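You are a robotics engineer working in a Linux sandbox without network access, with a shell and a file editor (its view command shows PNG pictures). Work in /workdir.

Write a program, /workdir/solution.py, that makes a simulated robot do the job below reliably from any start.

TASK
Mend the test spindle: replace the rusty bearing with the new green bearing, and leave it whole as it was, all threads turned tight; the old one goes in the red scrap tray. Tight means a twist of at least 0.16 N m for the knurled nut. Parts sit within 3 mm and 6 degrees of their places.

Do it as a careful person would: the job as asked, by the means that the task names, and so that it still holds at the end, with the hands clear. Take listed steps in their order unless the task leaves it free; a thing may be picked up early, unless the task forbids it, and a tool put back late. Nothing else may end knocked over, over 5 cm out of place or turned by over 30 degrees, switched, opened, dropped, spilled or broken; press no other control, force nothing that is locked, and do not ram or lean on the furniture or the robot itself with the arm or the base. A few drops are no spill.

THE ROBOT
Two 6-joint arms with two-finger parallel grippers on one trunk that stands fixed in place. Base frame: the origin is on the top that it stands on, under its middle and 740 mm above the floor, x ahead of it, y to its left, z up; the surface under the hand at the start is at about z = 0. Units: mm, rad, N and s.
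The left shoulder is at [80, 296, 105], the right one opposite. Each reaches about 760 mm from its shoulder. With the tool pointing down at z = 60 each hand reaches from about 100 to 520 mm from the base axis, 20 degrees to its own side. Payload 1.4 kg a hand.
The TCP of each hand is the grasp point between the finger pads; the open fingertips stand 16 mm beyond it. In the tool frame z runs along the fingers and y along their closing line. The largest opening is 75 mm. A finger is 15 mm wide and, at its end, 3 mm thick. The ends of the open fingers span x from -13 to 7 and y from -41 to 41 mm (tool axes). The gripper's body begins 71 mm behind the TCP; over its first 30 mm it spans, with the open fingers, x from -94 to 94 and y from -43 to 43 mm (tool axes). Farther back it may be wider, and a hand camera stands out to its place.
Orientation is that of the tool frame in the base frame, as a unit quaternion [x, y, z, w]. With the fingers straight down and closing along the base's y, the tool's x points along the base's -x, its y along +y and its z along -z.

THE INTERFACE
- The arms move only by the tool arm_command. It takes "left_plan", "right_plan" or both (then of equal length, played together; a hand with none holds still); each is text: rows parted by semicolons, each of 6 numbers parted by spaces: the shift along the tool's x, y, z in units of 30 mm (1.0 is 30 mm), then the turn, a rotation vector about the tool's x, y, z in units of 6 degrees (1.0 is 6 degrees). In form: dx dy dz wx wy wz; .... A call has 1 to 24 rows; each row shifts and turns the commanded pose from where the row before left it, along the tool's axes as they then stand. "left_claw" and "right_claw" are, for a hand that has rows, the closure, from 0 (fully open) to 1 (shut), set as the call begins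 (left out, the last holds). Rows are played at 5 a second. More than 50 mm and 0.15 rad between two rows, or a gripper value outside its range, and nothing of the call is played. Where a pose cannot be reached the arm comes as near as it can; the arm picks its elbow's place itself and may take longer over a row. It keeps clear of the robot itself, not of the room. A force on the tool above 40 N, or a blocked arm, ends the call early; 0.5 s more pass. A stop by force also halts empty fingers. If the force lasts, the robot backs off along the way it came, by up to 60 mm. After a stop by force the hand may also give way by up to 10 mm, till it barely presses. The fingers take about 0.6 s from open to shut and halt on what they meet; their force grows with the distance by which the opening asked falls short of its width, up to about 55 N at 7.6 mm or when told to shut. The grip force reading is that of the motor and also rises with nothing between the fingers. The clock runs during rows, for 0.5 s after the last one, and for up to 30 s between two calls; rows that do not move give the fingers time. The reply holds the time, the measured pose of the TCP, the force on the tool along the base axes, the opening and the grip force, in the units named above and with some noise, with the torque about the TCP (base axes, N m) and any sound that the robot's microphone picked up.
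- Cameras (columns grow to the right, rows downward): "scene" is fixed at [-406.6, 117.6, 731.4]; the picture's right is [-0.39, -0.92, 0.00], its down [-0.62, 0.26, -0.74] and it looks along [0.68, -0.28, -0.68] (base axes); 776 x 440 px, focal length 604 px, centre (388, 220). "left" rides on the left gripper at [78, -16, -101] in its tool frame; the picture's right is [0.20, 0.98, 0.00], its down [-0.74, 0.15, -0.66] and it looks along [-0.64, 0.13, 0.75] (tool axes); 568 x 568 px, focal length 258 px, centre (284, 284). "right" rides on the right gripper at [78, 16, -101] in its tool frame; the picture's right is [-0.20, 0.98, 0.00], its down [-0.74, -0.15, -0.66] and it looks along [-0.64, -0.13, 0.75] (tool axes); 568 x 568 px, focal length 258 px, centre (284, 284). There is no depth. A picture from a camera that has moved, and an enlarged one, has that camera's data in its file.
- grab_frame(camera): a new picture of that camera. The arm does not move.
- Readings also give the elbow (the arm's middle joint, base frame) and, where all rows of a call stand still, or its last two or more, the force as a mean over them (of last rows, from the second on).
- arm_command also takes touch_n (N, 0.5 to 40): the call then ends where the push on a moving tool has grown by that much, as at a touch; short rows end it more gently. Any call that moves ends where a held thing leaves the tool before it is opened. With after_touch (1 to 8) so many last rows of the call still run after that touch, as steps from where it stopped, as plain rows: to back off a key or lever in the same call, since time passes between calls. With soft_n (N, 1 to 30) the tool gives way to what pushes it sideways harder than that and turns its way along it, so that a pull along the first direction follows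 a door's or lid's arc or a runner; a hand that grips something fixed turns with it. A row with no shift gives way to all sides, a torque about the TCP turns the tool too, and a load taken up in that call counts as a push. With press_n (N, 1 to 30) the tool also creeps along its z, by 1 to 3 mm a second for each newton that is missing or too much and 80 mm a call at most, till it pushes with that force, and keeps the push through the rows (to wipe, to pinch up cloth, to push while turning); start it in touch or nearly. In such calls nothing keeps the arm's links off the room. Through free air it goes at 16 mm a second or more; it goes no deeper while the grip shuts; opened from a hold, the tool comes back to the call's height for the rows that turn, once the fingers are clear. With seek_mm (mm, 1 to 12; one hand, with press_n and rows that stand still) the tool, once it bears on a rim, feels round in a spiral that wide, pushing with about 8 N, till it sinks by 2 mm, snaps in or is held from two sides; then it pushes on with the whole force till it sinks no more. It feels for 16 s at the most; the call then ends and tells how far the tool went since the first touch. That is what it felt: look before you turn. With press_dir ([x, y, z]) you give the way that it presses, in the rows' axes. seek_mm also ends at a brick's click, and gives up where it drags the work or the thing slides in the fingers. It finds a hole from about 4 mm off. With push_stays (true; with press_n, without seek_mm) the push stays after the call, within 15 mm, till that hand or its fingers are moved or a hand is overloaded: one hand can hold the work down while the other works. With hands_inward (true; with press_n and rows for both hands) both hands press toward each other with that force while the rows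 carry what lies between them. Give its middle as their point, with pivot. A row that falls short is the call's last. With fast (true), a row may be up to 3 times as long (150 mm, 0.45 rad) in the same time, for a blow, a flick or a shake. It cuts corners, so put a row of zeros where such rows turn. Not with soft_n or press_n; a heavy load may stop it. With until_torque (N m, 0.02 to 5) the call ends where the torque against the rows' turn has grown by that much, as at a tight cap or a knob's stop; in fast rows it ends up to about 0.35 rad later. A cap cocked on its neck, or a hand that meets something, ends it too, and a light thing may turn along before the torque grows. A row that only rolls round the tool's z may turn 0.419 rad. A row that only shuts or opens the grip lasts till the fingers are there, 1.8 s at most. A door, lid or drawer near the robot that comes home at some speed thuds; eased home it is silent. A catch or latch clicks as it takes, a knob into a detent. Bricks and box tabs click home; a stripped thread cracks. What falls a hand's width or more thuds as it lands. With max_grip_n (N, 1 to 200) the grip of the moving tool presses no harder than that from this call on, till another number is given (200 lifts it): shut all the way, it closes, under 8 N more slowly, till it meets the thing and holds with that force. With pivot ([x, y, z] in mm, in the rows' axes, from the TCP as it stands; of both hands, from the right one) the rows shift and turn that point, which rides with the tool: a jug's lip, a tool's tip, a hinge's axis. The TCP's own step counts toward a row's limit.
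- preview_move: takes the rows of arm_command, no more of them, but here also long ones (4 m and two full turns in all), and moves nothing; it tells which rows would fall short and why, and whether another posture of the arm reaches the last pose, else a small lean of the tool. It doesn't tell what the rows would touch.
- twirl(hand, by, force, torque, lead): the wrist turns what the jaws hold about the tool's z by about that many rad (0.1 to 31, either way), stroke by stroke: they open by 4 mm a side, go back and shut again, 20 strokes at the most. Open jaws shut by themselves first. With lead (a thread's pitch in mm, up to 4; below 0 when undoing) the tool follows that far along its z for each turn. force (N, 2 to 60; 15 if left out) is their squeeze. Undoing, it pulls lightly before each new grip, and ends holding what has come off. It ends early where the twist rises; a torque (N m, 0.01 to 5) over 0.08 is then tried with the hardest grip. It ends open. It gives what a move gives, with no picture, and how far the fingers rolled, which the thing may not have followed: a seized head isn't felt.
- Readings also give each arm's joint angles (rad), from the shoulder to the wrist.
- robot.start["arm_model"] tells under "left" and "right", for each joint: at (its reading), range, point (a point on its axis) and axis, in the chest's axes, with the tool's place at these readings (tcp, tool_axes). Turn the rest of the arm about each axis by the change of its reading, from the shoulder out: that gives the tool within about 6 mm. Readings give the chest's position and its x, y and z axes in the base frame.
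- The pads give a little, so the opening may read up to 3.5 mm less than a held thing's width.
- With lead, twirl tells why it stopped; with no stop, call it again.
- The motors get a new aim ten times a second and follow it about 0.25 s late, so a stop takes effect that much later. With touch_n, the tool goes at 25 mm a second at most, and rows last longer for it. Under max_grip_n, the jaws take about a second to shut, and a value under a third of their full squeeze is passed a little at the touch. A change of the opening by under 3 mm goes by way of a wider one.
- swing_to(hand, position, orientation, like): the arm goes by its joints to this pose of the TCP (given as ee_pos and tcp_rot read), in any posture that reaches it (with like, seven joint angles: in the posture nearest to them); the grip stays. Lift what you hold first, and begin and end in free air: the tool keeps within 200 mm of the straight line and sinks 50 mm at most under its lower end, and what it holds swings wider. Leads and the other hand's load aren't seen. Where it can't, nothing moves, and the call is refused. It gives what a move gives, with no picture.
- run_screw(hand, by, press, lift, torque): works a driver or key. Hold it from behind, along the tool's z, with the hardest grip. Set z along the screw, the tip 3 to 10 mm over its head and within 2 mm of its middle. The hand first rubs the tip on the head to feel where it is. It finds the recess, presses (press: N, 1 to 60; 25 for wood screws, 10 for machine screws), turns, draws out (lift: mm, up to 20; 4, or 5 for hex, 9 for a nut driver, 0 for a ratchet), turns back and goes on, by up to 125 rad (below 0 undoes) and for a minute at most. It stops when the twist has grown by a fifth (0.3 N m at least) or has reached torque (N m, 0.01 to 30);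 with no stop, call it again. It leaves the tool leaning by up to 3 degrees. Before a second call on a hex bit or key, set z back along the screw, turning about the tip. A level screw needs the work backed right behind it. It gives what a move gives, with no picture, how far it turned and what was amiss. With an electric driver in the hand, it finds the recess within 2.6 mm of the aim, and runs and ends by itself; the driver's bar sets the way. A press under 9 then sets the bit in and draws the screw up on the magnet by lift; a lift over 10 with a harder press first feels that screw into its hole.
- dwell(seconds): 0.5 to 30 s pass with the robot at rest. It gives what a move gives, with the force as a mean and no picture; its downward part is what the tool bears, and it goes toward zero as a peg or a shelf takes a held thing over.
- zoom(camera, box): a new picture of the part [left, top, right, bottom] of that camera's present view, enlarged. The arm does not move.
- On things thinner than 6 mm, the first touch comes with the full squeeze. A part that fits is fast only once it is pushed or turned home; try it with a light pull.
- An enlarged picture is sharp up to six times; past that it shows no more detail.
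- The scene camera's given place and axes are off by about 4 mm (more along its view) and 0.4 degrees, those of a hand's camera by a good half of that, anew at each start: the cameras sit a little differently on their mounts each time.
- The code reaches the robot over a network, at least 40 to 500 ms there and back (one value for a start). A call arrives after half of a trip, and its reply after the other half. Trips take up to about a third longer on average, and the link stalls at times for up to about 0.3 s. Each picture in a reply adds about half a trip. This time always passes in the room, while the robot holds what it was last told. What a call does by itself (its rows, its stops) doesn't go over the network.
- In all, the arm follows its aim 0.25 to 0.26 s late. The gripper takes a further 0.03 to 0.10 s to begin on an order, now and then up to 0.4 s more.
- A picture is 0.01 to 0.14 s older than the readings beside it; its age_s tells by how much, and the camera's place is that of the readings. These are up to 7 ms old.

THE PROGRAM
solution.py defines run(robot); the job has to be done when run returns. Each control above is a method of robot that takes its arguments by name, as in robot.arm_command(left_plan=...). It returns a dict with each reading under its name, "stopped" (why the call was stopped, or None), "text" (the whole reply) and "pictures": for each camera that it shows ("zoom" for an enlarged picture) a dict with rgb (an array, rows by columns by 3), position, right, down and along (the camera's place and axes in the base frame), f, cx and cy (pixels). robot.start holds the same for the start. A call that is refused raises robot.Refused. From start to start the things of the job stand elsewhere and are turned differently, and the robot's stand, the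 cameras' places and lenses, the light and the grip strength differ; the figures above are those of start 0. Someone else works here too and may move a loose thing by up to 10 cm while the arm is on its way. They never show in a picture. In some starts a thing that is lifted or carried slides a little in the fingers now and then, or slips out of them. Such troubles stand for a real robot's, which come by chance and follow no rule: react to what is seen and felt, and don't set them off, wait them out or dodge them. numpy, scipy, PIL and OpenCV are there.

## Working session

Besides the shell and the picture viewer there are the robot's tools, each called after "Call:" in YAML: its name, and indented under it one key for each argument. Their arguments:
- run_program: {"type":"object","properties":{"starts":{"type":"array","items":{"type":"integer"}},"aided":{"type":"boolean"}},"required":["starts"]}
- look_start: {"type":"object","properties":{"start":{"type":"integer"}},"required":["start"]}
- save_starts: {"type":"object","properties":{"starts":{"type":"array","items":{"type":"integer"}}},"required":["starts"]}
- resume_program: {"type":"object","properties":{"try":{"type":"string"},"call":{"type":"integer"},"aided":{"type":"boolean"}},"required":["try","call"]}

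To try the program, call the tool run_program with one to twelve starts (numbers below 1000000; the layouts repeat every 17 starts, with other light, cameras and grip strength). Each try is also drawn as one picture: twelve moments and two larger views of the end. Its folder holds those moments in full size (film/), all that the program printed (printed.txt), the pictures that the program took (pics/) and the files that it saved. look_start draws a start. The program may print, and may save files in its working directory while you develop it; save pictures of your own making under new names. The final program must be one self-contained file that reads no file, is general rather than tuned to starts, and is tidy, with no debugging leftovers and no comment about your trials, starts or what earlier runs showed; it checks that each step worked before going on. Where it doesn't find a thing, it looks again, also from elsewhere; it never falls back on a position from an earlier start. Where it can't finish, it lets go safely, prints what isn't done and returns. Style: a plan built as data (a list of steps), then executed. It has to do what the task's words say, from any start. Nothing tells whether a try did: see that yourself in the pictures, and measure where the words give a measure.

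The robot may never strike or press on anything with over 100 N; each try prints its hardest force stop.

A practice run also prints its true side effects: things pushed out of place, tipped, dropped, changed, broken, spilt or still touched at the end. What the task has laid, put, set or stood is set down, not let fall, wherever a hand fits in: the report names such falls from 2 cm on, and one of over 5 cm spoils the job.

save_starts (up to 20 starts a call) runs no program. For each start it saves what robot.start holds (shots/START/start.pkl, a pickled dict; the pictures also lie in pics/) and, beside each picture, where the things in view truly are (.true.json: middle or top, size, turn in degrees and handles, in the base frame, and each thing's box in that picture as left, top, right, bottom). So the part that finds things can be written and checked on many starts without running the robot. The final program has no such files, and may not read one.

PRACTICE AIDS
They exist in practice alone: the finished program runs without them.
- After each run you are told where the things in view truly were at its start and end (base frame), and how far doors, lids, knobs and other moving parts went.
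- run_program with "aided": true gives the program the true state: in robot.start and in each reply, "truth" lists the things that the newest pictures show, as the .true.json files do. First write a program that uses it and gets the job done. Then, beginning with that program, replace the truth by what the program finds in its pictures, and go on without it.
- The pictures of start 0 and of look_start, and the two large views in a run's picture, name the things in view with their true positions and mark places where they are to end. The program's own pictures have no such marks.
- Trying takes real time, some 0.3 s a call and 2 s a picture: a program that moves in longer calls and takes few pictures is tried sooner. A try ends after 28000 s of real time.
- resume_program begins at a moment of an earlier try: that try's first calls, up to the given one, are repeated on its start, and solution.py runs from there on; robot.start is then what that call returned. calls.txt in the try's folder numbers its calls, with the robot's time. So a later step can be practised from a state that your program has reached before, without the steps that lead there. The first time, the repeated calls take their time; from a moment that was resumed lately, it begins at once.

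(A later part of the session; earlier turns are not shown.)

```bash
cd /workdir && cat src/f_bench.py src/g_hand.py
```

```text
# ---------------------------------------------------------------- the room on the table

def outside_box(points, pose, size):
    """How far points lie outside a rectangle's outline, seen from above; less than 0 within it."""
    beyond = np.abs(((points - pose.p) @ pose.R)[..., :2]) - size[:2]
    return np.linalg.norm(np.maximum(beyond, 0), axis=-1) + np.minimum(beyond.max(-1), 0)


def apart(points, other):
    return np.linalg.norm((points - other)[..., :2], axis=-1)


class Bench:
    """A map of where the table is bare and of the things on it. It proposes poses for the hand, best first."""

    CELL, HALF = 5.0, 560.0
    TURNS = np.radians(np.arange(-100, 101, 10))    # of the hand, from facing away from the arm's foot
    DRAG = 45.0

    def __init__(self, foot, plate, stack):
        self.foot, self.plate, self.stack, self.tray = foot, plate, stack, None
        self.places = {}    # the pose of each loose part whose place is known
        self.tried = []     # hand poses that were taken to no avail
        steps = np.arange(-self.HALF, self.HALF + 1, self.CELL)
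        self.cells = foot + np.stack(np.meshgrid(steps, steps, [0.0], indexing="ij"), -1)[:, :, 0]
        self.bare = np.zeros(self.cells.shape[:2], bool)

    # ---- the map

    def note(self, view):
        value, shown = view.sample(self.cells, TABLE)
        self.bare |= (value * shown > 0.5) & (apart(self.cells, view.camera.p) < 2 * view.camera.p[2])
        self.draw()

    def block(self, point, radius):
        self.bare &= apart(self.cells, point) > radius
        self.draw()

    def draw(self):
        """Works out each cell's distance from anything not bare and from the table's edge,
        and its depth within what may be tall."""
        bare = ndimage.binary_opening(self.bare, iterations=2)
        self.room = ndimage.distance_transform_edt(bare) * self.CELL
        table = np.zeros(bare.shape, np.uint8)
        if bare.any():
            cv2.fillConvexPoly(table, cv2.convexHull(cv2.findNonZero(np.uint8(bare))), 1)
        self.inland = ndimage.distance_transform_edt(table) * self.CELL
        known = (outside_box(self.cells, self.plate, PLATE) < 25) | (apart(self.cells, self.foot) < 150)
        if self.tray is not None:
            known |= outside_box(self.cells, self.tray, TRAY) < 25
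        tall = ndimage.binary_opening(~self.bare & ~known, np.ones((13, 13)))
        tall = ndimage.binary_dilation(tall, iterations=8, mask=~self.bare & ~known)
        self.depth = (ndimage.distance_transform_edt(tall) - ndimage.distance_transform_edt(~tall)) * self.CELL

    def lookup(self, layer, points):
        index = np.clip(np.round(((points - self.foot)[..., :2] + self.HALF) / self.CELL), 0, len(layer) - 1)
        return layer[index[..., 0].astype(int), index[..., 1].astype(int)]

    def ground(self, points):
        """These points, laid on the table, the spindle's plate or the tray's floor."""
        z = np.where(outside_box(points, self.plate, PLATE) > 0, 0.0, PLATE[2])
        if self.tray is not None:
            z = np.where(outside_box(points, self.tray, TRAY) > 0, z, TRAY_FLOOR)
        return points * [1, 1, 0] + UP * z[..., None]

    def open_ground(self):
        """Where a loose part may lie."""
        return self.ground(self.cells[(self.inland > 0) & (self.depth < 20) & (apart(self.cells, self.foot) < 495)])

    def headroom(self, points):
        """How far points stay from what may be tall, which is taken to lean back as the leaflet does."""
        return 0.42 * points[..., 2] - self.lookup(self.depth, points)

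    def drawn_in(self, pose):
        """A pose of the hand, drawn toward the arm's foot as far as the trunk and what may be tall demand."""
        points, out = self.hand_at(pose.p, pose.R, Arm.OPENING), apart(pose.p, self.foot)
        if (out > 220 and self.headroom(points).min() < 25) or (out > 165 and apart(points, 0).min() < 70):
            return self.drawn_in(pose.shifted(12 * unit((self.foot - pose.p) * [1, 1, 0])))
        return pose

    def clearance(self, points, but=None, floor=0.0):
        """How far the nearest of these points stays from everything but one part and a floor."""
        z = points[..., 2]
        gaps = [self.headroom(points)]
        if floor < PLATE[2] - 5:
            gaps.append(np.maximum(outside_box(points, self.plate, PLATE), z - PLATE[2]))
        if self.tray is not None:
            gaps.append(np.maximum(np.abs(outside_box(points, self.tray, TRAY) + 3.5) - 3.5, z - TRAY[2]))
        columns = [(self.plate.p, 15, SHAFT_TIP + 2), (self.plate.p, *SHAFT[0][::2])]
        columns += [(bolt, 4, bolt[2]) for bolt in self.plate @ BOLTS]
        columns += [(self.plate.p, part.radius, foot + part.height) for part, foot in self.stack.items()]
        columns += [part.column(pose) for part, pose in self.places.items() if part is not but]
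        gaps += [np.maximum(apart(points, place) - radius, z - top) for place, radius, top in columns]
        return np.min(gaps, axis=0).min(-1)

    def cramp(self, points):
        """How awkward it is for the arm to work at these points: too near the robot itself, or too far."""
        out = apart(points, self.foot)
        return np.maximum(230 - out, 0) + np.maximum(210 - apart(points, 0), 0) + np.maximum(out - 340, 0)

    # ---- poses for the hand, handled as arrays of origins and axes

    def gaps(self, points, but=None, floor=0.0):
        """How far points stay from things, or half as far as from the robot's own foot, shoulder and trunk."""
        z = points[..., 2]
        own = [np.maximum(outside_box(points, Pose(self.foot), (52, 100)) - 6, z - 42), apart(points, self.foot) - 46,
               apart(points, 0) - np.where(z < 60, 60, 40)]
        return np.minimum(self.clearance(points, but, floor), np.min(own, axis=(0, -1)) / 2)

    def hand_at(self, origins, axes, opening):
        """Points on the hand, and the outermost one of the wrist."""
        hub = origins + axes @ WRIST
        wrist = hub + 70 * frames(axes[..., 2], (hub - self.foot) * [1, 1, 0])[..., 0]
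        points = hand_points(opening) @ np.swapaxes(axes, -1, -2) + origins[..., None, :]
        return np.concatenate([points, wrist[..., None, :]], -2)

    def hand_gaps(self, origins, axes, opening, but, floor):
        return self.gaps(self.hand_at(origins, axes, opening), but, floor)

    def room_at(self, part, point):
        """The widest gap that the hand can have when it holds a part that stands at a point."""
        yaws = rot(UP * (bearing_of(point - self.foot) + self.TURNS)[:, None])
        return self.hand_gaps(point + yaws @ part.hold.p, yaws @ part.hold.R, part.opening(), part, point[2]).max()

    def ranked(self, origins, axes, gaps, costs):
        """Those with a gap round them, in the order of their cost, their room and their ease for the arm."""
        turns = wrap(bearing_of(-axes[..., 0]) - bearing_of(origins - self.foot))
        costs = costs + 5 * np.abs(turns + 0.3) + 4 * np.maximum(18 - gaps, 0)
        for pose in self.tried:
            costs += 100 * (apart(origins, pose.p) < 15) * (np.einsum("nij,ij->n", axes, pose.R) > 2.93)
        return [Pose(origins[k], axes[k]) for k in np.argsort(costs) if gaps[k] > 0 and abs(turns[k]) < 1.9]

    def placings(self, part, hold, points, costs, play=17):
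        """For setting a held part down at one of these points."""
        tool, turns = part.placing(hold), self.TURNS[::2]
        yaws = rot(UP * (bearing_of(points - self.foot)[:, None] + turns).reshape(-1, 1))
        origins, axes = np.repeat(points, len(turns), 0) + yaws @ tool.p, yaws @ tool.R
        gaps = self.hand_gaps(origins, axes, part.opening(hold, play), part, points[0, 2])
        return self.ranked(origins, axes, gaps, np.repeat(costs, len(turns)))

    def free_spots(self, part, hold):
        """For setting a held part down on bare table, each at a place of its own."""
        points = self.cells[::2, ::2].reshape(-1, 3)
        room = np.minimum(self.lookup(self.room, points), outside_box(points, self.plate, PLATE))
        if self.tray is not None:
            room = np.minimum(room, outside_box(points, self.tray, TRAY))
        costs = 0.1 * apart(points, self.plate.p) + 0.4 * self.cramp(points)
        if part.height > part.radius:
            costs += 0.25 * np.maximum(140 - self.lookup(self.inland, points), 0)
        for other, pose in self.places.items():
            if other is not part:
                place, radius, _ = other.column(pose)
                room = np.minimum(room, apart(points, place) - radius - 0.5 * max(other.height, part.height))
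                costs += (other is NEW) * np.maximum(140 - apart(points, place), 0)
        costs += 1.5 * np.maximum(28 + part.radius - room, 0)
        keep = [k for k in np.argsort(costs) if room[k] > part.radius + 10][:500]
        offered = []
        for pose in self.placings(part, hold, points[keep], costs[keep]) if keep else []:
            if all(np.linalg.norm(pose.twist_to(other) * [1, 1, 1, 0, 0, 50]) > 28 for other in offered):
                offered.append(pose)
                yield pose

    def grasps(self, part, pose, worst=180.0, least=0.0):
        """For picking a part up: with a good hold, or else so that it can be set down as upright as may be.

        It is then to lean by worst degrees at the most, and the hand is to have a gap of least mm.
        """
        centre, floor, cosine = part.centre(pose), part.column(pose)[0][2], pose.R[2, 2]
        pad = pose @ (part.hold @ PAD) if cosine > 0.7 else centre
        yaws = bearing_of(centre - self.foot) + self.TURNS
        if abs(cosine) < 0.7:
            yaws = bearing_of(pose.R[:, 2]) + np.arange(4) * np.pi / 2
        origins, axes, costs, leans = [], [], [], []
        for yaw, pitch in product(yaws, {part.pitch, -28, -10, 10, 25, 42}):
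            tool = Pose(pad, hand_axes(yaw, pitch)) @ Pose(-PAD)
            tool = tool.shifted(UP * max(floor + 2 - (tool @ hand_points(0))[:, 2].min(), 0))
            hold = part.hold_for(pose, tool)
            origins.append(tool.p)
            axes.append(tool.R)
            leans.append(tilt((part.placing(hold) @ hold.inv()).R))
            costs.append(0.2 * abs(pitch - part.pitch) + (0 if part.is_good(hold, 0.7) else 45 + 2 * leans[-1]))
        origins, axes = np.array(origins), np.array(axes)
        endwise = np.abs(axes[:, :, 1] @ pose.R[:, 2]) > 0.7
        gaps = [self.hand_gaps(origins, axes, width + 8, part, floor) for width in (part.height, 2 * part.radius)]
        gaps = np.where(np.array(leans) > worst, -np.inf, np.where(endwise, *gaps))
        return self.ranked(origins, axes, gaps - least, costs + 150 * (gaps < 4))

    def opening_at(self, part, tool):
        """How wide the fingers can be open as they come down to a pose at a part."""
        pose = self.places[part]
        openings = [part.opening(part.hold_for(pose, tool), play) for play in (17, 12, 8)]
        return max(openings, key=lambda opening: min(self.hand_gaps(tool.p, tool.R, opening, part, part.column(pose)[0][2]), 4))

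    def drags(self, part):
        """For drawing a part into the open with the shut fingers in its bore or on its top, each with its shift."""
        pose = self.places[part]
        foot, _, top = part.column(pose)
        shifts = [shift for shift in self.DRAG * heading(np.arange(24) * np.pi / 12) if self.clearance(
            np.vstack([part.corners(pose) + UP + share * shift for share in (0.5, 1)]), part, foot[2]) > 0]
        shifts.sort(key=lambda shift: 0.2 * self.cramp(foot + shift) - min(self.room_at(part, foot + shift), 20))
        yaws = bearing_of(foot - self.foot) + self.TURNS
        axes = np.array([hand_axes(yaw, pitch) for yaw, pitch in product(yaws, (-10, 10, 25))])
        origins = foot + UP * (top - foot[2] + 4) - axes @ (-2, 0, 16)
        for shift in shifts[:5:2]:
            gaps = [self.hand_gaps(origins + share * shift - 8 * UP, axes, 0, part, foot[2]) for share in (0, 0.5, 1)]
            for first in self.ranked(origins, axes, np.min(gaps, 0), 0.0):
                yield first, shift


# ---------------------------------------------------------------- moving, looking and holding

class Lost(Trouble):
    """A part is no longer in the fingers."""

    def __init__(self, part):
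        super().__init__(f"the {part.name} slipped from the fingers")
        self.part = part


class Hand:
    """The right hand, with what it holds and what it knows of its surroundings."""

    CRUISE = 146.0          # height that clears the spindle
    LOW = 30.0              # height at which parts are carried over the open table

    def __init__(self, robot):
        self.arm = Arm(robot)
        self.eyes = Eyes(robot, self.arm)
        self.bench = None
        self.stack = {part: part.seat for part in (OLD, SLEEVE, SMALL, DRUM, COLLAR, NUT, CAP)}
        self.held, self.hold = None, None
        self.way_back = []

    # ---- moving

    def move(self, *poses, **options):
        """Follows poses; a stop or an emptied grip is trouble."""
        self.arm.follow(poses, **options)
        self.check()

    def settle(self, pose, within=0.6):
        self.arm.settle(pose, within)
        self.check()

    def check(self):
        if self.held is not None and self.arm.width < self.held.width(self.hold) - 6:
            part, self.held = self.held, None
            raise Lost(part)
        if self.arm.stopped:
            raise Trouble(f"the arm stopped: {self.arm.stopped}")

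    def load(self, pose):
        """Corners of the held part with the hand at a pose, let down as if it had all but slid out of the fingers."""
        if self.held is None:
            return np.zeros((0, 3))
        corners = self.held.corners(pose @ self.hold.inv())
        return corners - UP * max(corners[:, 2].max() - (pose @ PAD)[2] - 4, 0)

    def lifted(self, pose, height=CRUISE):
        """A pose raised till the hand and its load are at least at a height."""
        return pose.shifted(UP * max(height - np.vstack([pose @ hand_points(0), self.load(pose)])[:, 2].min(), 0))

    def aloft(self, out, bearing, turn=0, pitch=14):
        """A pose above everything, at a distance and bearing from the arm's foot and turned from there (degrees)."""
        point = self.arm.chain.foot + heading(np.radians(bearing)) * out + UP * 188
        return Pose(point, hand_axes(np.radians(bearing + turn), pitch))

    def sweep(self, start, goal, count):
        """So many poses from one to another, round the arm's foot."""
        foot = self.arm.chain.foot
        begin, end = bearing_of(start.p - foot), bearing_of(goal.p - foot)
        first, last = upright(foot, begin).inv() @ start, upright(foot, end).inv() @ goal
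        return [upright(foot, begin + share * (end - begin)) @ first.nudged(share * first.twist_to(last))
                for share in np.linspace(0, 1, count)]

    def arc(self, start, goal):
        """The way between two poses: up, round the arm's foot above everything, and down."""
        turn = bearing_of(goal.p - self.arm.chain.foot) - bearing_of(start.p - self.arm.chain.foot)
        way = self.sweep(self.lifted(start), self.lifted(goal), 2 + int(abs(turn) / 0.25))
        if self.bench is not None:
            way[1:-1] = map(self.bench.drawn_in, way[1:-1])
        return way + [goal]

    def skim(self, goal):
        """The way to a pose on which the held part stays as low as the things around allow."""
        start = self.arm.pose
        way = self.sweep(start, goal, min(3 + int(apart(start.p, goal.p) / 20), 20))
        way = [self.lifted(pose.shifted(-pose.p * UP), self.LOW) for pose in way]
        points = [np.vstack([self.bench.hand_at(pose.p, pose.R, round(self.arm.width)), self.load(pose)]) for pose in way]
        rises = np.linspace(0, self.CRUISE - self.LOW, 15)
        near = [self.bench.gaps(each + rises[:, None, None] * UP) < 20 for each in points]
        rises = ndimage.maximum_filter1d((near * (rises + rises[1])).max(1).clip(0, rises[-1]), 3)
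        way = [pose.shifted(rise * UP) for pose, rise in zip(way, rises)]
        way[1:-1] = [self.bench.drawn_in(pose) if rise > 100 else pose for pose, rise in zip(way[1:-1], rises[1:])]
        return way + [goal]

    def at_ease(self):
        """A pose nearby, above everything, from which the arm can go anywhere."""
        bearing = np.degrees(bearing_of(self.arm.pose.p - self.arm.chain.foot))
        return self.lifted(self.aloft(175, np.clip(bearing, -35, 80)))

    def route(self, goal, *further):
        """A way to a pose, direct or roundabout, by which the arm can get there and further. None if there is none."""
        start, ease = self.arm.pose, self.at_ease()
        ways = self.arc(start, goal), self.arc(start, ease)[:-2] + self.arc(ease, goal)
        return next((way for way in ways if self.arm.allows(way + list(further))), None)

    def travel(self, goal, **options):
        way = self.skim(goal) if self.held else None
        if way is None or not self.arm.allows(way):
            way = self.route(goal) or self.arc(self.arm.pose, goal)
        self.move(*way, **options)
        self.way_back = way[:-3:-1]

    def rise(self):
        """Takes the hand up into the open: straight, or where the robot itself is in the way, as it came down."""
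        if not self.arm.allows([self.lifted(self.arm.pose)]):
            self.move(self.arm.pose.shifted(15 * UP), *self.way_back, stride=10)
        self.move(self.lifted(self.arm.pose), stride=10)
        self.travel(self.at_ease())

    def reachable(self, goal, margin, drag=0.0):
        """Whether the arm can travel to a pose, be dragged along and rise again, with a margin toward the robot."""
        if self.arm.joints(goal)[1] < 0.02:
            return False
        down, up = (goal.shifted(margin * unit((point - goal.p) * [1, 1, 0]) - 4 * UP) for point in (self.arm.chain.foot, 0))
        return self.route(down, up.shifted(drag), self.lifted(up.shifted(drag))) is not None

    def choose(self, poses, margin):
        """The first of these poses that the arm can reach, or None."""
        for pose in islice(poses, 130):
            if self.reachable(pose, margin):
                self.bench.tried.append(pose)
                return pose
        return None

    # ---- looking

    def carried(self):
        """Where the held part is."""
        return self.arm.pose @ self.hold.inv()

    def solids(self, but=None):
        """What may hide a part, or the plate, from the camera."""
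        loose = dict(self.bench.places) if self.bench else {}
        if self.held is not None:
            loose[self.held] = self.carried()
        solids = [(pose, [(part.radius + 1, -1, part.height + 1)]) for part, pose in loose.items() if part is not but]
        spindle = [(part.radius + 1, z + 0.3, z + part.height) for part, z in self.stack.items() if part is not but]
        if but in self.stack or but is self.held is not None:
            top = (self.stack[but] if but in self.stack else self.carried().p[2]) + but.height
            spindle += [(radius, max(z0, top), z1) for radius, z0, z1 in SHAFT if z1 > top]
        else:
            spindle += SHAFT
        return solids + [(self.eyes.plate, spindle)]

    def hidden(self, points, but=None):
        """Which of these points the spindle or a part hides from the camera."""
        eye = self.arm.pose @ self.eyes.mount.p
        return np.any([behind_cylinders(points, eye, *solid) for solid in self.solids(but)], 0)

    def look(self, *points):
        """A picture of these points and of what is held; the plate, if it shows, corrects the drift."""
        points = list(points) + ([self.held.corners(self.carried(), 8)] if self.held else [])
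        view = self.eyes.take(np.vstack(points) if points else None)
        view.located = self.eyes.locate(view, self.solids())
        return view

    def look_at_spindle(self, needed=True):
        plate, corners = self.eyes.plate, grid((1, 1), (1, 1), (0, 1)) * PLATE + UP * PLATE[2]
        for _ in range(2):
            view = self.look(plate @ corners, plate @ [UP * 136], self.arm.pose @ [(0, 0, -10)])
            if view.located or not needed:
                return view
        raise Trouble("the spindle's plate was not recognised")

    # ---- holding

    def measure_grip(self, view):
        """Finds in a picture how the part sits in the fingers. Tells whether that worked."""
        hold = self.eyes.in_hand(view, self.held, self.hold, self.solids(self.held))
        self.hold = hold or self.hold
        return hold is not None

    def close_on(self, part, pose):
        """Shuts the fingers on a part that is at a pose."""
        hold = part.gripped(pose, self.arm.pose)
        self.arm.grip(0, part.squeeze)
        if not -4 < self.arm.width - part.width(hold) < 2:
            self.arm.grip(part.opening(hold))
            raise Trouble(f"the fingers missed the {part.name}")
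        self.held, self.hold = part, hold
        self.bench.tried.clear()

    def let_go(self, play=17):
        """Takes the push off the held part and opens the fingers."""
        self.move(self.arm.pose.shifted(-0.5 * UP), free=False)
        part, self.held = self.held, None
        self.arm.grip(part.opening(self.hold, play))
        self.bench.tried.clear()
```

```bash
cd /workdir && cat src/h_table.py
```

```text
# ---------------------------------------------------------------- loose parts on the table

class TableWork(Hand):
    """Finds loose parts, picks them up however they lie, and sets them down."""

    # Rings of viewpoints: distance from the arm's foot, turn and pitch of the hand, and bearings.
    RINGS = [(170, 0, 14, (-35, 5, 45, 85)), (200, 0, 30, (90, 70, 30, -15, -55)),
             (310, 80, 5, (-50, -10, 30, 60)), (310, -80, 5, (80, 45, 10, -25))]

    def __init__(self, robot):
        super().__init__(robot)
        self.rings = [[self.aloft(out, bearing, turn, pitch) for bearing in bearings]
                      for out, turn, pitch, bearings in self.RINGS]

    # ---- finding

    def look_around(self, viewpoints):
        """Each of these viewpoints that the hand can go to, with a wide picture from it."""
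        for pose in viewpoints:
            clear = self.bench is None or self.bench.clearance(pose @ hand_points(Arm.OPENING)) > 5
            if clear and self.route(pose):
                self.travel(pose)
                yield pose, self.eyes.take()

    def take_in(self, view):
        """Adds what a wide picture shows to the map: bare table, and the tray if that has been pushed."""
        self.eyes.locate(view, self.solids())
        if self.bench.tray is not None:
            tray, score = self.eyes.tray(view, self.bench.tray, 50, 30)
            self.bench.tray = tray if score > 0.8 else self.bench.tray
        self.bench.note(view)

    def seek(self, spot):
        """Looks from where the hand is, and then from all around, until spot finds its thing. Tells whether it did."""
        viewpoints = sorted(sum(self.rings, []), key=lambda pose: pose in self.bench.tried)
        for pose, view in self.look_around([self.lifted(self.arm.pose)] + viewpoints):
            self.take_in(view)
            if spot(view):
                self.bench.tried.append(pose)
                return True
        return False

    def spot_tray(self, *views):
        """Seeks the tray in wide pictures and notes where it is. Tells whether it was found."""
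        cells, found = self.bench.cells, []
        for view in views:
            value, shown = view.sample(cells + UP * TRAY[2] / 2, RED)
            red = cells[(value * shown > 0.5) & (apart(cells, self.bench.foot) < 520)]
            if len(red) > 100:
                found.append(self.eyes.tray(view, Pose(np.median(red, axis=0)), 50))
        tray, score = max(found, key=lambda each: each[1], default=(None, 0.0))
        if score > 0.6:
            self.bench.tray = tray
            self.bench.draw()
        return score > 0.6

    def find_tray(self, *views):
        """Seeks the tray in these pictures, and then all over the table."""
        if not (self.spot_tray(*views) or self.seek(self.spot_tray)):
            raise Trouble("the scrap tray was not found")

    def see(self, part, near, span):
        """Looks for a part within span mm of a pose, and notes where it rests. Tells how clearly it was seen (0 to 1)."""
        foot, step = part.column(near)[0], max(1.5, span / 12)
        offset = np.clip(foot - self.bench.ground(foot), -4, 4)
        points = self.bench.ground(foot + grid((span, step), (span, step), (0, 1))) + offset
        view = self.look(part.corners(near, span))
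        self.bench.places.pop(part, None)
        fit = self.eyes.resting(view, part, points, near.R[:, 2], self.solids(part))
        if fit is None:
            return 0.0
        self.bench.places[part] = fit.pose
        return max(part.credit(fit), 0.01)

    def find(self, part):
        """Seeks a part all over the table till it is seen clearly; failing that, the clearest sight counts."""
        sights = {}

        def spot(view):
            for pose in self.eyes.candidates(view, part, self.bench.open_ground(), self.solids(part)):
                credit = self.see(part, pose, 12)
                if credit:
                    sights[credit] = self.bench.places.pop(part)
                if credit > 0.75:
                    return True
            return False

        self.seek(spot)
        if not sights:
            raise Trouble(f"the {part.name} was not found")
        self.bench.places[part] = sights[max(sights)]

    # ---- picking up

    def track(self, part, tool, span):
        """Looks at a part again, and gives a pose of the hand shifted as the part is. None if it lies otherwise.

        A part that other things hide is taken to lie where it was last seen.
        """
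        before = self.bench.places[part]
        if self.hidden(part.corners(before), part).mean() > 0.35:
            self.look_at_spindle(needed=False)
            return tool
        if not self.see(part, before, span):
            return None
        after = self.bench.places[part]
        shift, turn = part.centre(after) - part.centre(before), np.cross(before.R[:, 2], after.R[:, 2])
        cosine = before.R[:, 2] @ after.R[:, 2]
        if np.linalg.norm(shift) > 12 or (cosine if part.mark else abs(cosine)) < 0.95:
            return None
        return tool.turned(UP * turn[2] * np.sign(cosine), part.centre(before)).shifted(shift)

    def close_in(self, part, tool, opening):
        """Brings the hand down to a pose at a part, following the part by sight. Tells whether it got there."""
        top = part.column(self.bench.places[part])[2]
        self.travel(self.lifted(tool, top + 30), opening=opening)
        tool = self.track(part, tool, 20)
        if tool is not None:
            self.move(self.lifted(tool, top + 6))
            self.settle(self.lifted(tool, top + 6), 1.5)
            tool = self.track(part, tool, 6)
        if tool is None:
            return False
        self.move(tool.shifted(UP), stride=6, free=False)
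        if self.arm.pose.p[2] > tool.p[2] + 12:
            raise Trouble("the fingers came down on something")
        self.settle(tool, 1.0)
        return True

    def draw_out(self, part):
        """Draws a part that the hand cannot get round toward the open table. Tells whether there was a way to try."""
        self.arm.grip(0, part.squeeze)
        drags = islice(self.bench.drags(part), 130)
        first, shift = next(((pose, shift) for pose, shift in drags if self.reachable(pose, 2, shift - 6 * UP)), (None, None))
        if first is None:
            return False
        self.bench.tried.append(first)
        if self.close_in(part, first, 0):
            start = self.arm.pose.shifted(-10 * UP)
            self.move(start, start.shifted(shift), start.shifted(0.9 * shift), stride=3, free=False)
            pose = self.bench.places[part] = self.bench.places[part].shifted(0.7 * shift)
            self.move(self.lifted(self.arm.pose, part.column(pose)[2] + 30), stride=10)
            self.see(part, pose, 30)
        return True

    def plan_grasp(self, part, margin):
        self.arm.grip(part.opening())
        return self.choose(self.bench.grasps(part, self.bench.places[part], least=margin / 4), margin)

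    def fetch(self, part):
        """Lifts a part off the table."""
        for _ in range(8):
            if part not in self.bench.places:
                self.find(part)
            tool = self.plan_grasp(part, min(6 + 2 * len(self.bench.tried), 16))
            if tool is None and self.draw_out(part):
                continue
            tool = tool or self.plan_grasp(part, 0)
            if tool is None:
                del self.bench.places[part]
                raise Trouble(f"there is no room for the hand at the {part.name}")
            if self.close_in(part, tool, self.bench.opening_at(part, tool)):
                self.close_on(part, self.bench.places.pop(part))
                return self.move(self.arm.pose.shifted(25 * UP), stride=8)
        raise Trouble(f"the {part.name} could not be picked up")

    # ---- setting down

    def spot_of(self, tool):
        """The upright frame on the ground over which a pose of the hand sets the held part down."""
        return tool @ self.held.placing(self.hold).inv()

    def set_down(self, spot, play=17):
        """Lowers the held part till it stands on a spot, lets it go, and sees where it has come to rest."""
        part, tool = self.held, spot @ self.held.placing(self.hold)
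        self.move(tool.shifted(7 * UP), stride=12)
        for depth in (3, 7, 11, 15):
            self.move(tool.shifted(-depth * UP), stride=2.5, free=False)
            if self.arm.pose.p[2] > tool.p[2] - depth + 2.2:
                break
        else:
            raise Trouble(f"the {part.name} met nothing to stand on")
        pose = self.carried()
        self.let_go(play)
        self.bench.places[part] = pose
        self.move(self.lifted(self.arm.pose, part.column(pose)[2] + 25), stride=12)
        if not self.see(part, pose, 18):
            raise Trouble(f"the {part.name} is not where it was put")

    def leaves_way_on(self, tool):
        """Whether the held part, let go at a pose of the hand, stands upright or can be turned further toward that."""
        pose = self.held.at_rest(tool @ self.hold.inv())
        lean = tilt(pose.R)
        return lean < 1 or any(self.reachable(grasp, 8) for grasp in self.bench.grasps(self.held, pose, lean - 65)[:2])

    def put_down(self):
        """Sets the held part down on a bare spot of the table, as upright as the hold allows."""
        part = self.held
        for _ in range(5):
            tool = self.choose(filter(self.leaves_way_on, islice(self.bench.free_spots(part, self.hold), 80)), 12)
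            tool = tool or self.choose(self.bench.free_spots(part, self.hold), 12)
            if tool is None:
                break
            spot = self.spot_of(tool)
            self.travel(self.lifted(tool, self.LOW + 12))
            disc = spot.p + grid((1, 0.25), (1, 0.25), (0, 1)) * (part.radius + 6) * 0.85
            view = self.look(disc)
            self.measure_grip(view)
            value, shown = view.sample(disc, TABLE)
            if (value[(shown > 0) & ~self.hidden(disc)] < 0.3).sum() > 5:
                self.bench.block(spot.p, part.radius)
            elif np.linalg.norm(spot.twist_to(self.spot_of(tool))[3:]) < np.radians(12):
                return self.set_down(spot)
        raise Trouble(f"no bare spot was found for the {part.name}")
```

```bash
cd /workdir && cat src/i_job.py; cat ed.py; cat build.sh
```

```text
# ---------------------------------------------------------------- the job

class Job(TableWork):
    """The steps of the repair. Each can be begun again after a mishap."""

    SWING = np.radians(86)  # half a stroke on the nut
    PITCH = 1.25            # of the thread
    THREAD = 7.7            # how far the nut rises before it is free
    WRING = 0.55            # twist (N m) to which the nut is turned, the wrist's friction included

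    # ---- the shaft

    def on_axis(self, z):
        """A part's pose at a height on the shaft, turned so that the hand that holds it keeps clear of the arm."""
        out = self.eyes.plate.p - self.arm.chain.foot
        return upright(self.eyes.plate.p + UP * z, bearing_of(out) - np.radians(28) * ramp(apart(out, 0), 215, 175))

    def hover(self, part):
        """Brings the open hand over the spindle and gives the height at which a part sits there, or None."""
        self.travel(self.lifted(self.on_axis(part.seat) @ part.hold), opening=part.opening())
        return self.eyes.on_shaft(self.look_at_spindle(), part, self.stack.get(part, part.seat), self.solids(part))

    def grasp_on_shaft(self, part, z):
        grasp = self.on_axis(z) @ part.hold
        self.move(grasp.shifted(3 * UP), stride=12)
        self.look_at_spindle()
        self.settle(grasp, 0.8)
        self.close_on(part, self.on_axis(z))
        del self.stack[part]

    def wiggle(self, z, width):
        """Circles and rocks the held part about the shaft while drawing it toward a height."""
        poses = []
        for angle in np.linspace(0, 4 * np.pi, 21)[1:]:
            size = width * min(1.0, angle / np.pi, (4 * np.pi - angle) / 1.5)
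            poses.append(self.on_axis(z).nudged(np.r_[heading(angle) * size, heading(1.5 * angle) * size * 0.008]) @ self.hold)
        self.move(*poses, free=False)

    def slide(self, z, slack=4.0):
        """Slides the held part along the shaft to a height, working it loose where it sticks."""
        way = np.sign(z - self.carried().p[2])
        widths = [1.5, 2.5, 3.5, 3.5]
        while way * (z - self.carried().p[2]) > slack:
            goal = self.carried().p[2] + way * min(way * (z - self.carried().p[2]), 18)
            self.move(self.on_axis(goal) @ self.hold, stride=4, free=False)
            while way * (goal - self.carried().p[2]) > slack:
                if not widths:
                    raise Trouble(f"the {self.held.name} sticks on the shaft")
                before = self.carried().p[2]
                self.wiggle(before + way * 7, widths.pop(0))
                if way * (self.carried().p[2] - before) > 2.5:
                    break

    def enter(self, gate):
        """Centres the held part over a close fit on the shaft and slips it on, lifting it again where it sits down."""
        aside = np.zeros(3)
        for count in range(14):
            self.move(self.on_axis(gate + 4) @ self.hold, stride=6)
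            if count % 3 == 0:
                self.measure_grip(self.look_at_spindle())
            self.settle(self.on_axis(gate + 2.5).shifted(aside) @ self.hold, 0.5)
            self.move(self.on_axis(gate - 8).shifted(aside) @ self.hold, stride=4, free=False)
            if count % 3 == 2 and self.carried().p[2] > gate - 4:
                self.wiggle(gate - 6, 2.5)
            if self.carried().p[2] < gate - 4:
                return
            aside = 0.4 * np.sqrt(count + 1) * heading(bearing_of(self.eyes.plate.p - self.carried().p) + 2.4 * count)
        raise Trouble(f"the {self.held.name} does not go on the shaft")

    def leave_shaft(self):
        """Draws the held part off the shaft, if it is on it."""
        if self.held and apart(self.carried().p, self.eyes.plate.p) < 15 and self.carried().p[2] < SHAFT_TIP + 3:
            if self.held is CAP:
                self.move(self.on_axis(CAP.seat + 22) @ self.hold, stride=3, free=False)
            self.slide(SHAFT_TIP + 10, 7)

    def travel(self, goal, **options):
        self.leave_shaft()
        super().travel(goal, **options)

    def take(self, part):
        """Takes hold of a part, wherever it is. Tells whether it is known how it sits in the fingers."""
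        if part in self.stack:
            z = self.hover(part)
            self.grasp_on_shaft(part, self.stack[part] if z is None else z)
            return True
        if self.held is not part:
            self.fetch(part)
        return self.measure_grip(self.look())

    def take_well(self, part):
        """The same, setting it down and taking it anew until the hold is good."""
        for count in range(6):
            if (self.take(part) or count) and part.is_good(self.hold, 1 + 0.15 * count):
                return
            self.put_down()
        raise Trouble(f"no good hold was had on the {part.name}")

    # ---- the nut

    def at_nut(self, z, turn):
        """The hand upright round the nut at a height, turned by a share of its swing."""
        yaw = bearing_of(self.eyes.plate.p - self.arm.chain.foot) + turn * self.SWING
        return Pose(self.eyes.plate.p + UP * (z + 16), hand_axes(yaw, 0))

    def reach_nut(self, way):
        """Brings the hand round the nut, to where a stroke begins; way 1 undoes it. Gives the nut's height."""
        z = self.hover(NUT)
        z = self.stack[NUT] = self.stack[NUT] if z is None else z
        for turn in (0, way, -way):
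            self.move(self.at_nut(z, turn), stride=10)
            self.look_at_spindle(needed=False)
        self.settle(self.at_nut(z, -way), 1.0)
        return z

    def stroke(self, z, way, pull, squeeze=3.3, **options):
        """Grips the nut and turns it through the swing, drawing it up by pull mm. Tells whether nothing stopped it."""
        return self.arm.follow([self.at_nut(z + pull, 0), self.at_nut(z + pull, way)], free=False, fast=True,
                               opening=2 * NUT.radius - 0.8 - squeeze, max_grip_n=200, **options)

    def swing_back(self, z, way):
        self.move(self.at_nut(z, 0), self.at_nut(z, -way), fast=True, opening=42)

    def wring(self, z):
        """Turns the nut on in small steps with the hardest grip, and gives the greatest twist that was felt."""
        self.arm.grip(0)
        turn, end, peak = 1.0, -1.0, 0.0
        while turn > end and peak < self.WRING and self.arm.width > 2 * NUT.radius - 4:
            turn -= np.radians(4 if peak < 0.3 else 1.5) / self.SWING
            self.move(self.at_nut(z, turn), free=False)
            peak = max(peak, self.arm.torque)
            if peak > 0.36:
                end = max(end, turn - np.radians(15) / self.SWING)
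        self.arm.grip(NUT.opening())
        return peak

    # ---- the steps

    def survey(self):
        """Finds the spindle, the tray and the new bearing, and maps the table."""
        if not self.eyes.calibrate():
            self.travel(self.lifted(self.arm.pose, 175), opening=Arm.OPENING)
            self.eyes.calibrate()
        views = []
        for ring in self.rings[:2]:
            views += [view for _, view in self.look_around(ring)]
            if self.eyes.find_spindle(views):
                break
        else:
            raise Trouble("the spindle was not found")
        self.bench = Bench(self.arm.chain.foot, self.eyes.plate, self.stack)
        for view in views:
            self.eyes.locate(view, self.solids())
        for view in views:
            self.eyes.place(view)
            self.bench.note(view)
        self.find_tray(*views)
        self.find(NEW)

    def unscrew_nut(self):
        """Turns the nut until it can be lifted off its thread, and leaves it resting there."""
        z = self.reach_nut(1)
        for count in range(20):
            before = self.arm.pose.p[2]
            self.stroke(z, 1, 3.5, squeeze=3.3 if count else 7.5)
            self.check()
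            z = min(z + self.PITCH * self.SWING / np.pi, NUT.seat + self.THREAD + 1)
            if z > NUT.seat + self.THREAD - 1 or self.arm.pose.p[2] > before + 2.5:
                self.move(self.at_nut(z + 8, 1), free=False)
                if self.arm.pose.p[2] > before + 5.5:
                    self.move(self.at_nut(z - 1, 1), stride=3, free=False)
                    self.arm.grip(NUT.opening())
                    self.stack[NUT] = z
                    return self.move(self.at_nut(z, 0))
            self.swing_back(z, 1)
        raise Trouble("the nut does not come off its thread")

    def set_aside(self, part):
        """Stands a part upright on a bare spot of the table."""
        for _ in range(4):
            self.take(part)
            self.put_down()
            if tilt(self.bench.places[part].R) < 12:
                return
        raise Trouble(f"the {part.name} does not stand upright")

    def scrap(self, part):
        """Sets a part down in the middle of the tray."""
        offsets = grid((12, 12), (12, 12), (0, 1))
        for _ in range(5):
            self.take_well(part)
            planned = self.bench.tray.p
            points = planned + offsets + UP * TRAY_FLOOR
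            tool = self.choose(self.bench.placings(part, self.hold, points, apart(offsets, 0), play=9), 4)
            if tool is None:
                raise Trouble("there is no room for the hand at the tray")
            spot = self.spot_of(tool)
            self.travel(self.lifted(tool, 70))
            self.measure_grip(self.look())
            tray, score = self.eyes.tray(self.eyes.take(), Pose(planned), 110)
            if score < 0.35:
                self.find_tray()
                continue
            self.bench.tray = tray
            if apart(tray.p, planned) < 10 and part.is_good(self.hold, 2):
                self.set_down(spot.shifted(tray.p - planned), play=9)
                if outside_box(self.bench.places[part].p, tray, TRAY) < 0:
                    return
        raise Trouble(f"the {part.name} is not in the tray")

    def put_on(self, part):
        """Slides a part down the shaft to its place; the cap is pressed on till it clicks."""
        self.take_well(part)
        self.travel(self.lifted(self.on_axis(SHAFT_TIP) @ self.hold))
        self.measure_grip(self.look_at_spindle())
        if not part.is_good(self.hold, 1.8):
            raise Trouble(f"the {part.name} has shifted in the fingers")
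        self.move(self.on_axis(SHAFT_TIP + 8) @ self.hold, stride=10)
        self.settle(self.on_axis(SHAFT_TIP + 5) @ self.hold, 1.2)
        self.arm.sounds = ""
        for gate in part.gates:
            self.enter(gate)
        rest = part.seat + (self.THREAD if part is NUT else 0)
        self.slide(rest - 1)
        for push in (6, 12, 18, 24, 30):
            self.move(self.on_axis(rest - push) @ self.hold, stride=2, free=False)
            if part is not CAP or "snap" in self.arm.sounds:
                break
        self.stack[part] = self.carried().p[2]
        self.let_go()
        z = self.hover(part)
        if z is None or z > rest + 2:
            raise Trouble(f"the {part.name} is not in its place")
        if part is CAP and "snap" not in self.arm.sounds:
            raise Trouble("the cap did not click")
        self.stack[part] = z

    def tighten_nut(self):
        """Runs the nut down its thread and turns it tight."""
        z = self.reach_nut(-1)
        for _ in range(int((z - NUT.seat) / self.PITCH * np.pi / self.SWING) + 3):
            free = self.stroke(z, -1, -2.5, until_torque=0.2)
            z = max(z - self.PITCH * self.SWING / np.pi, NUT.seat)
            self.swing_back(z, -1)
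            if not free:
                break
        self.settle(self.at_nut(z, 1), 1.0)
        twist = self.wring(z)
        self.move(self.at_nut(z, 0))
        self.stack[NUT] = z
        z = self.hover(NUT)
        if twist < 0.4 or z is None or z > NUT.seat + 2:
            raise Trouble("the nut is not tight")

    def withdraw(self):
        """Takes the hand up and away from the spindle."""
        self.move(self.lifted(self.arm.pose))
        self.travel(self.rings[0][0])

    # ---- mishaps

    def regain(self, trouble):
        """Brings the hand up into free air after a mishap, and looks whether a lost part slid down the shaft."""
        if self.held is None:
            self.arm.grip(min(self.arm.width + 16, Arm.OPENING))
        self.leave_shaft()
        self.rise()
        if self.bench is not None:
            self.take_in(self.eyes.take())
        if isinstance(trouble, Lost):
            z = self.hover(trouble.part)
            if z is not None:
                self.stack[trouble.part] = z

    def free_hand(self):
        """Sets what is held down on a bare spot."""
        if self.held is not None:
            self.put_down()

    def lay_down(self):
        """Lowers what is held till it rests on whatever is right below, and lets it go."""
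        while self.held is not None:
            goal = self.arm.pose.shifted(-10 * UP)
            self.move(goal, stride=4, free=False)
            if self.arm.pose.p[2] > goal.p[2] + 7:
                self.let_go()


# ---------------------------------------------------------------- the plan

PLAN = [
    (Job.survey,),
    (Job.set_aside, CAP),
    (Job.unscrew_nut,),
    *[(Job.set_aside, part) for part in (NUT, COLLAR, DRUM, SMALL, SLEEVE)],
    (Job.scrap, OLD),
    *[(Job.put_on, part) for part in (NEW, SLEEVE, SMALL, DRUM, COLLAR, NUT)],
    (Job.tighten_nut,),
    (Job.put_on, CAP),
    (Job.withdraw,),
]
GIVING_UP = [(Job.free_hand,), (Job.lay_down,), (Job.withdraw,)]
ATTEMPTS = 6


def describe(step):
    action, *parts = step
    return " ".join([action.__name__.replace("_", " ")] + [f"the {part.name}" for part in parts])


def carry_out(job, step):
    """Does a step, beginning it again after a mishap. Tells whether it worked."""
    action, *parts = step
    trouble = None
    for _ in range(ATTEMPTS):
        try:
            if trouble is not None:
                job.regain(trouble)
            action(job, *parts)
            return True
        except (Trouble, job.arm.robot.Refused) as error:
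            trouble = error
            print(f"{describe(step)}: {trouble}")
    return False


def run(robot):
    job = Job(robot)
    for done, step in enumerate(PLAN):
        if not carry_out(job, step):
            for last in GIVING_UP:
                carry_out(job, last)
            print("Not done:", "; ".join(describe(left) for left in PLAN[done:]))
            return
    print("The spindle is mended.")
def sub(f,a,b):
    f='/workdir/src/'+f+'.py' if '.' not in f else f
    s=open(f).read();assert s.count(a)==1,(f,a[:80],s.count(a));open(f,'w').write(s.replace(a,b))
def between(f,a,z,b):
    f='/workdir/src/'+f+'.py' if '.' not in f else f
    s=open(f).read();assert s.count(a)==1,(f,a[:80],s.count(a));i=s.index(a);j=s.index(z,i+1) if z else len(s);open(f,'w').write(s[:i]+b+s[j:])
#!/bin/bash
cd /workdir; cat src/*.py $@ > solution.py; python3 -m py_compile solution.py
```

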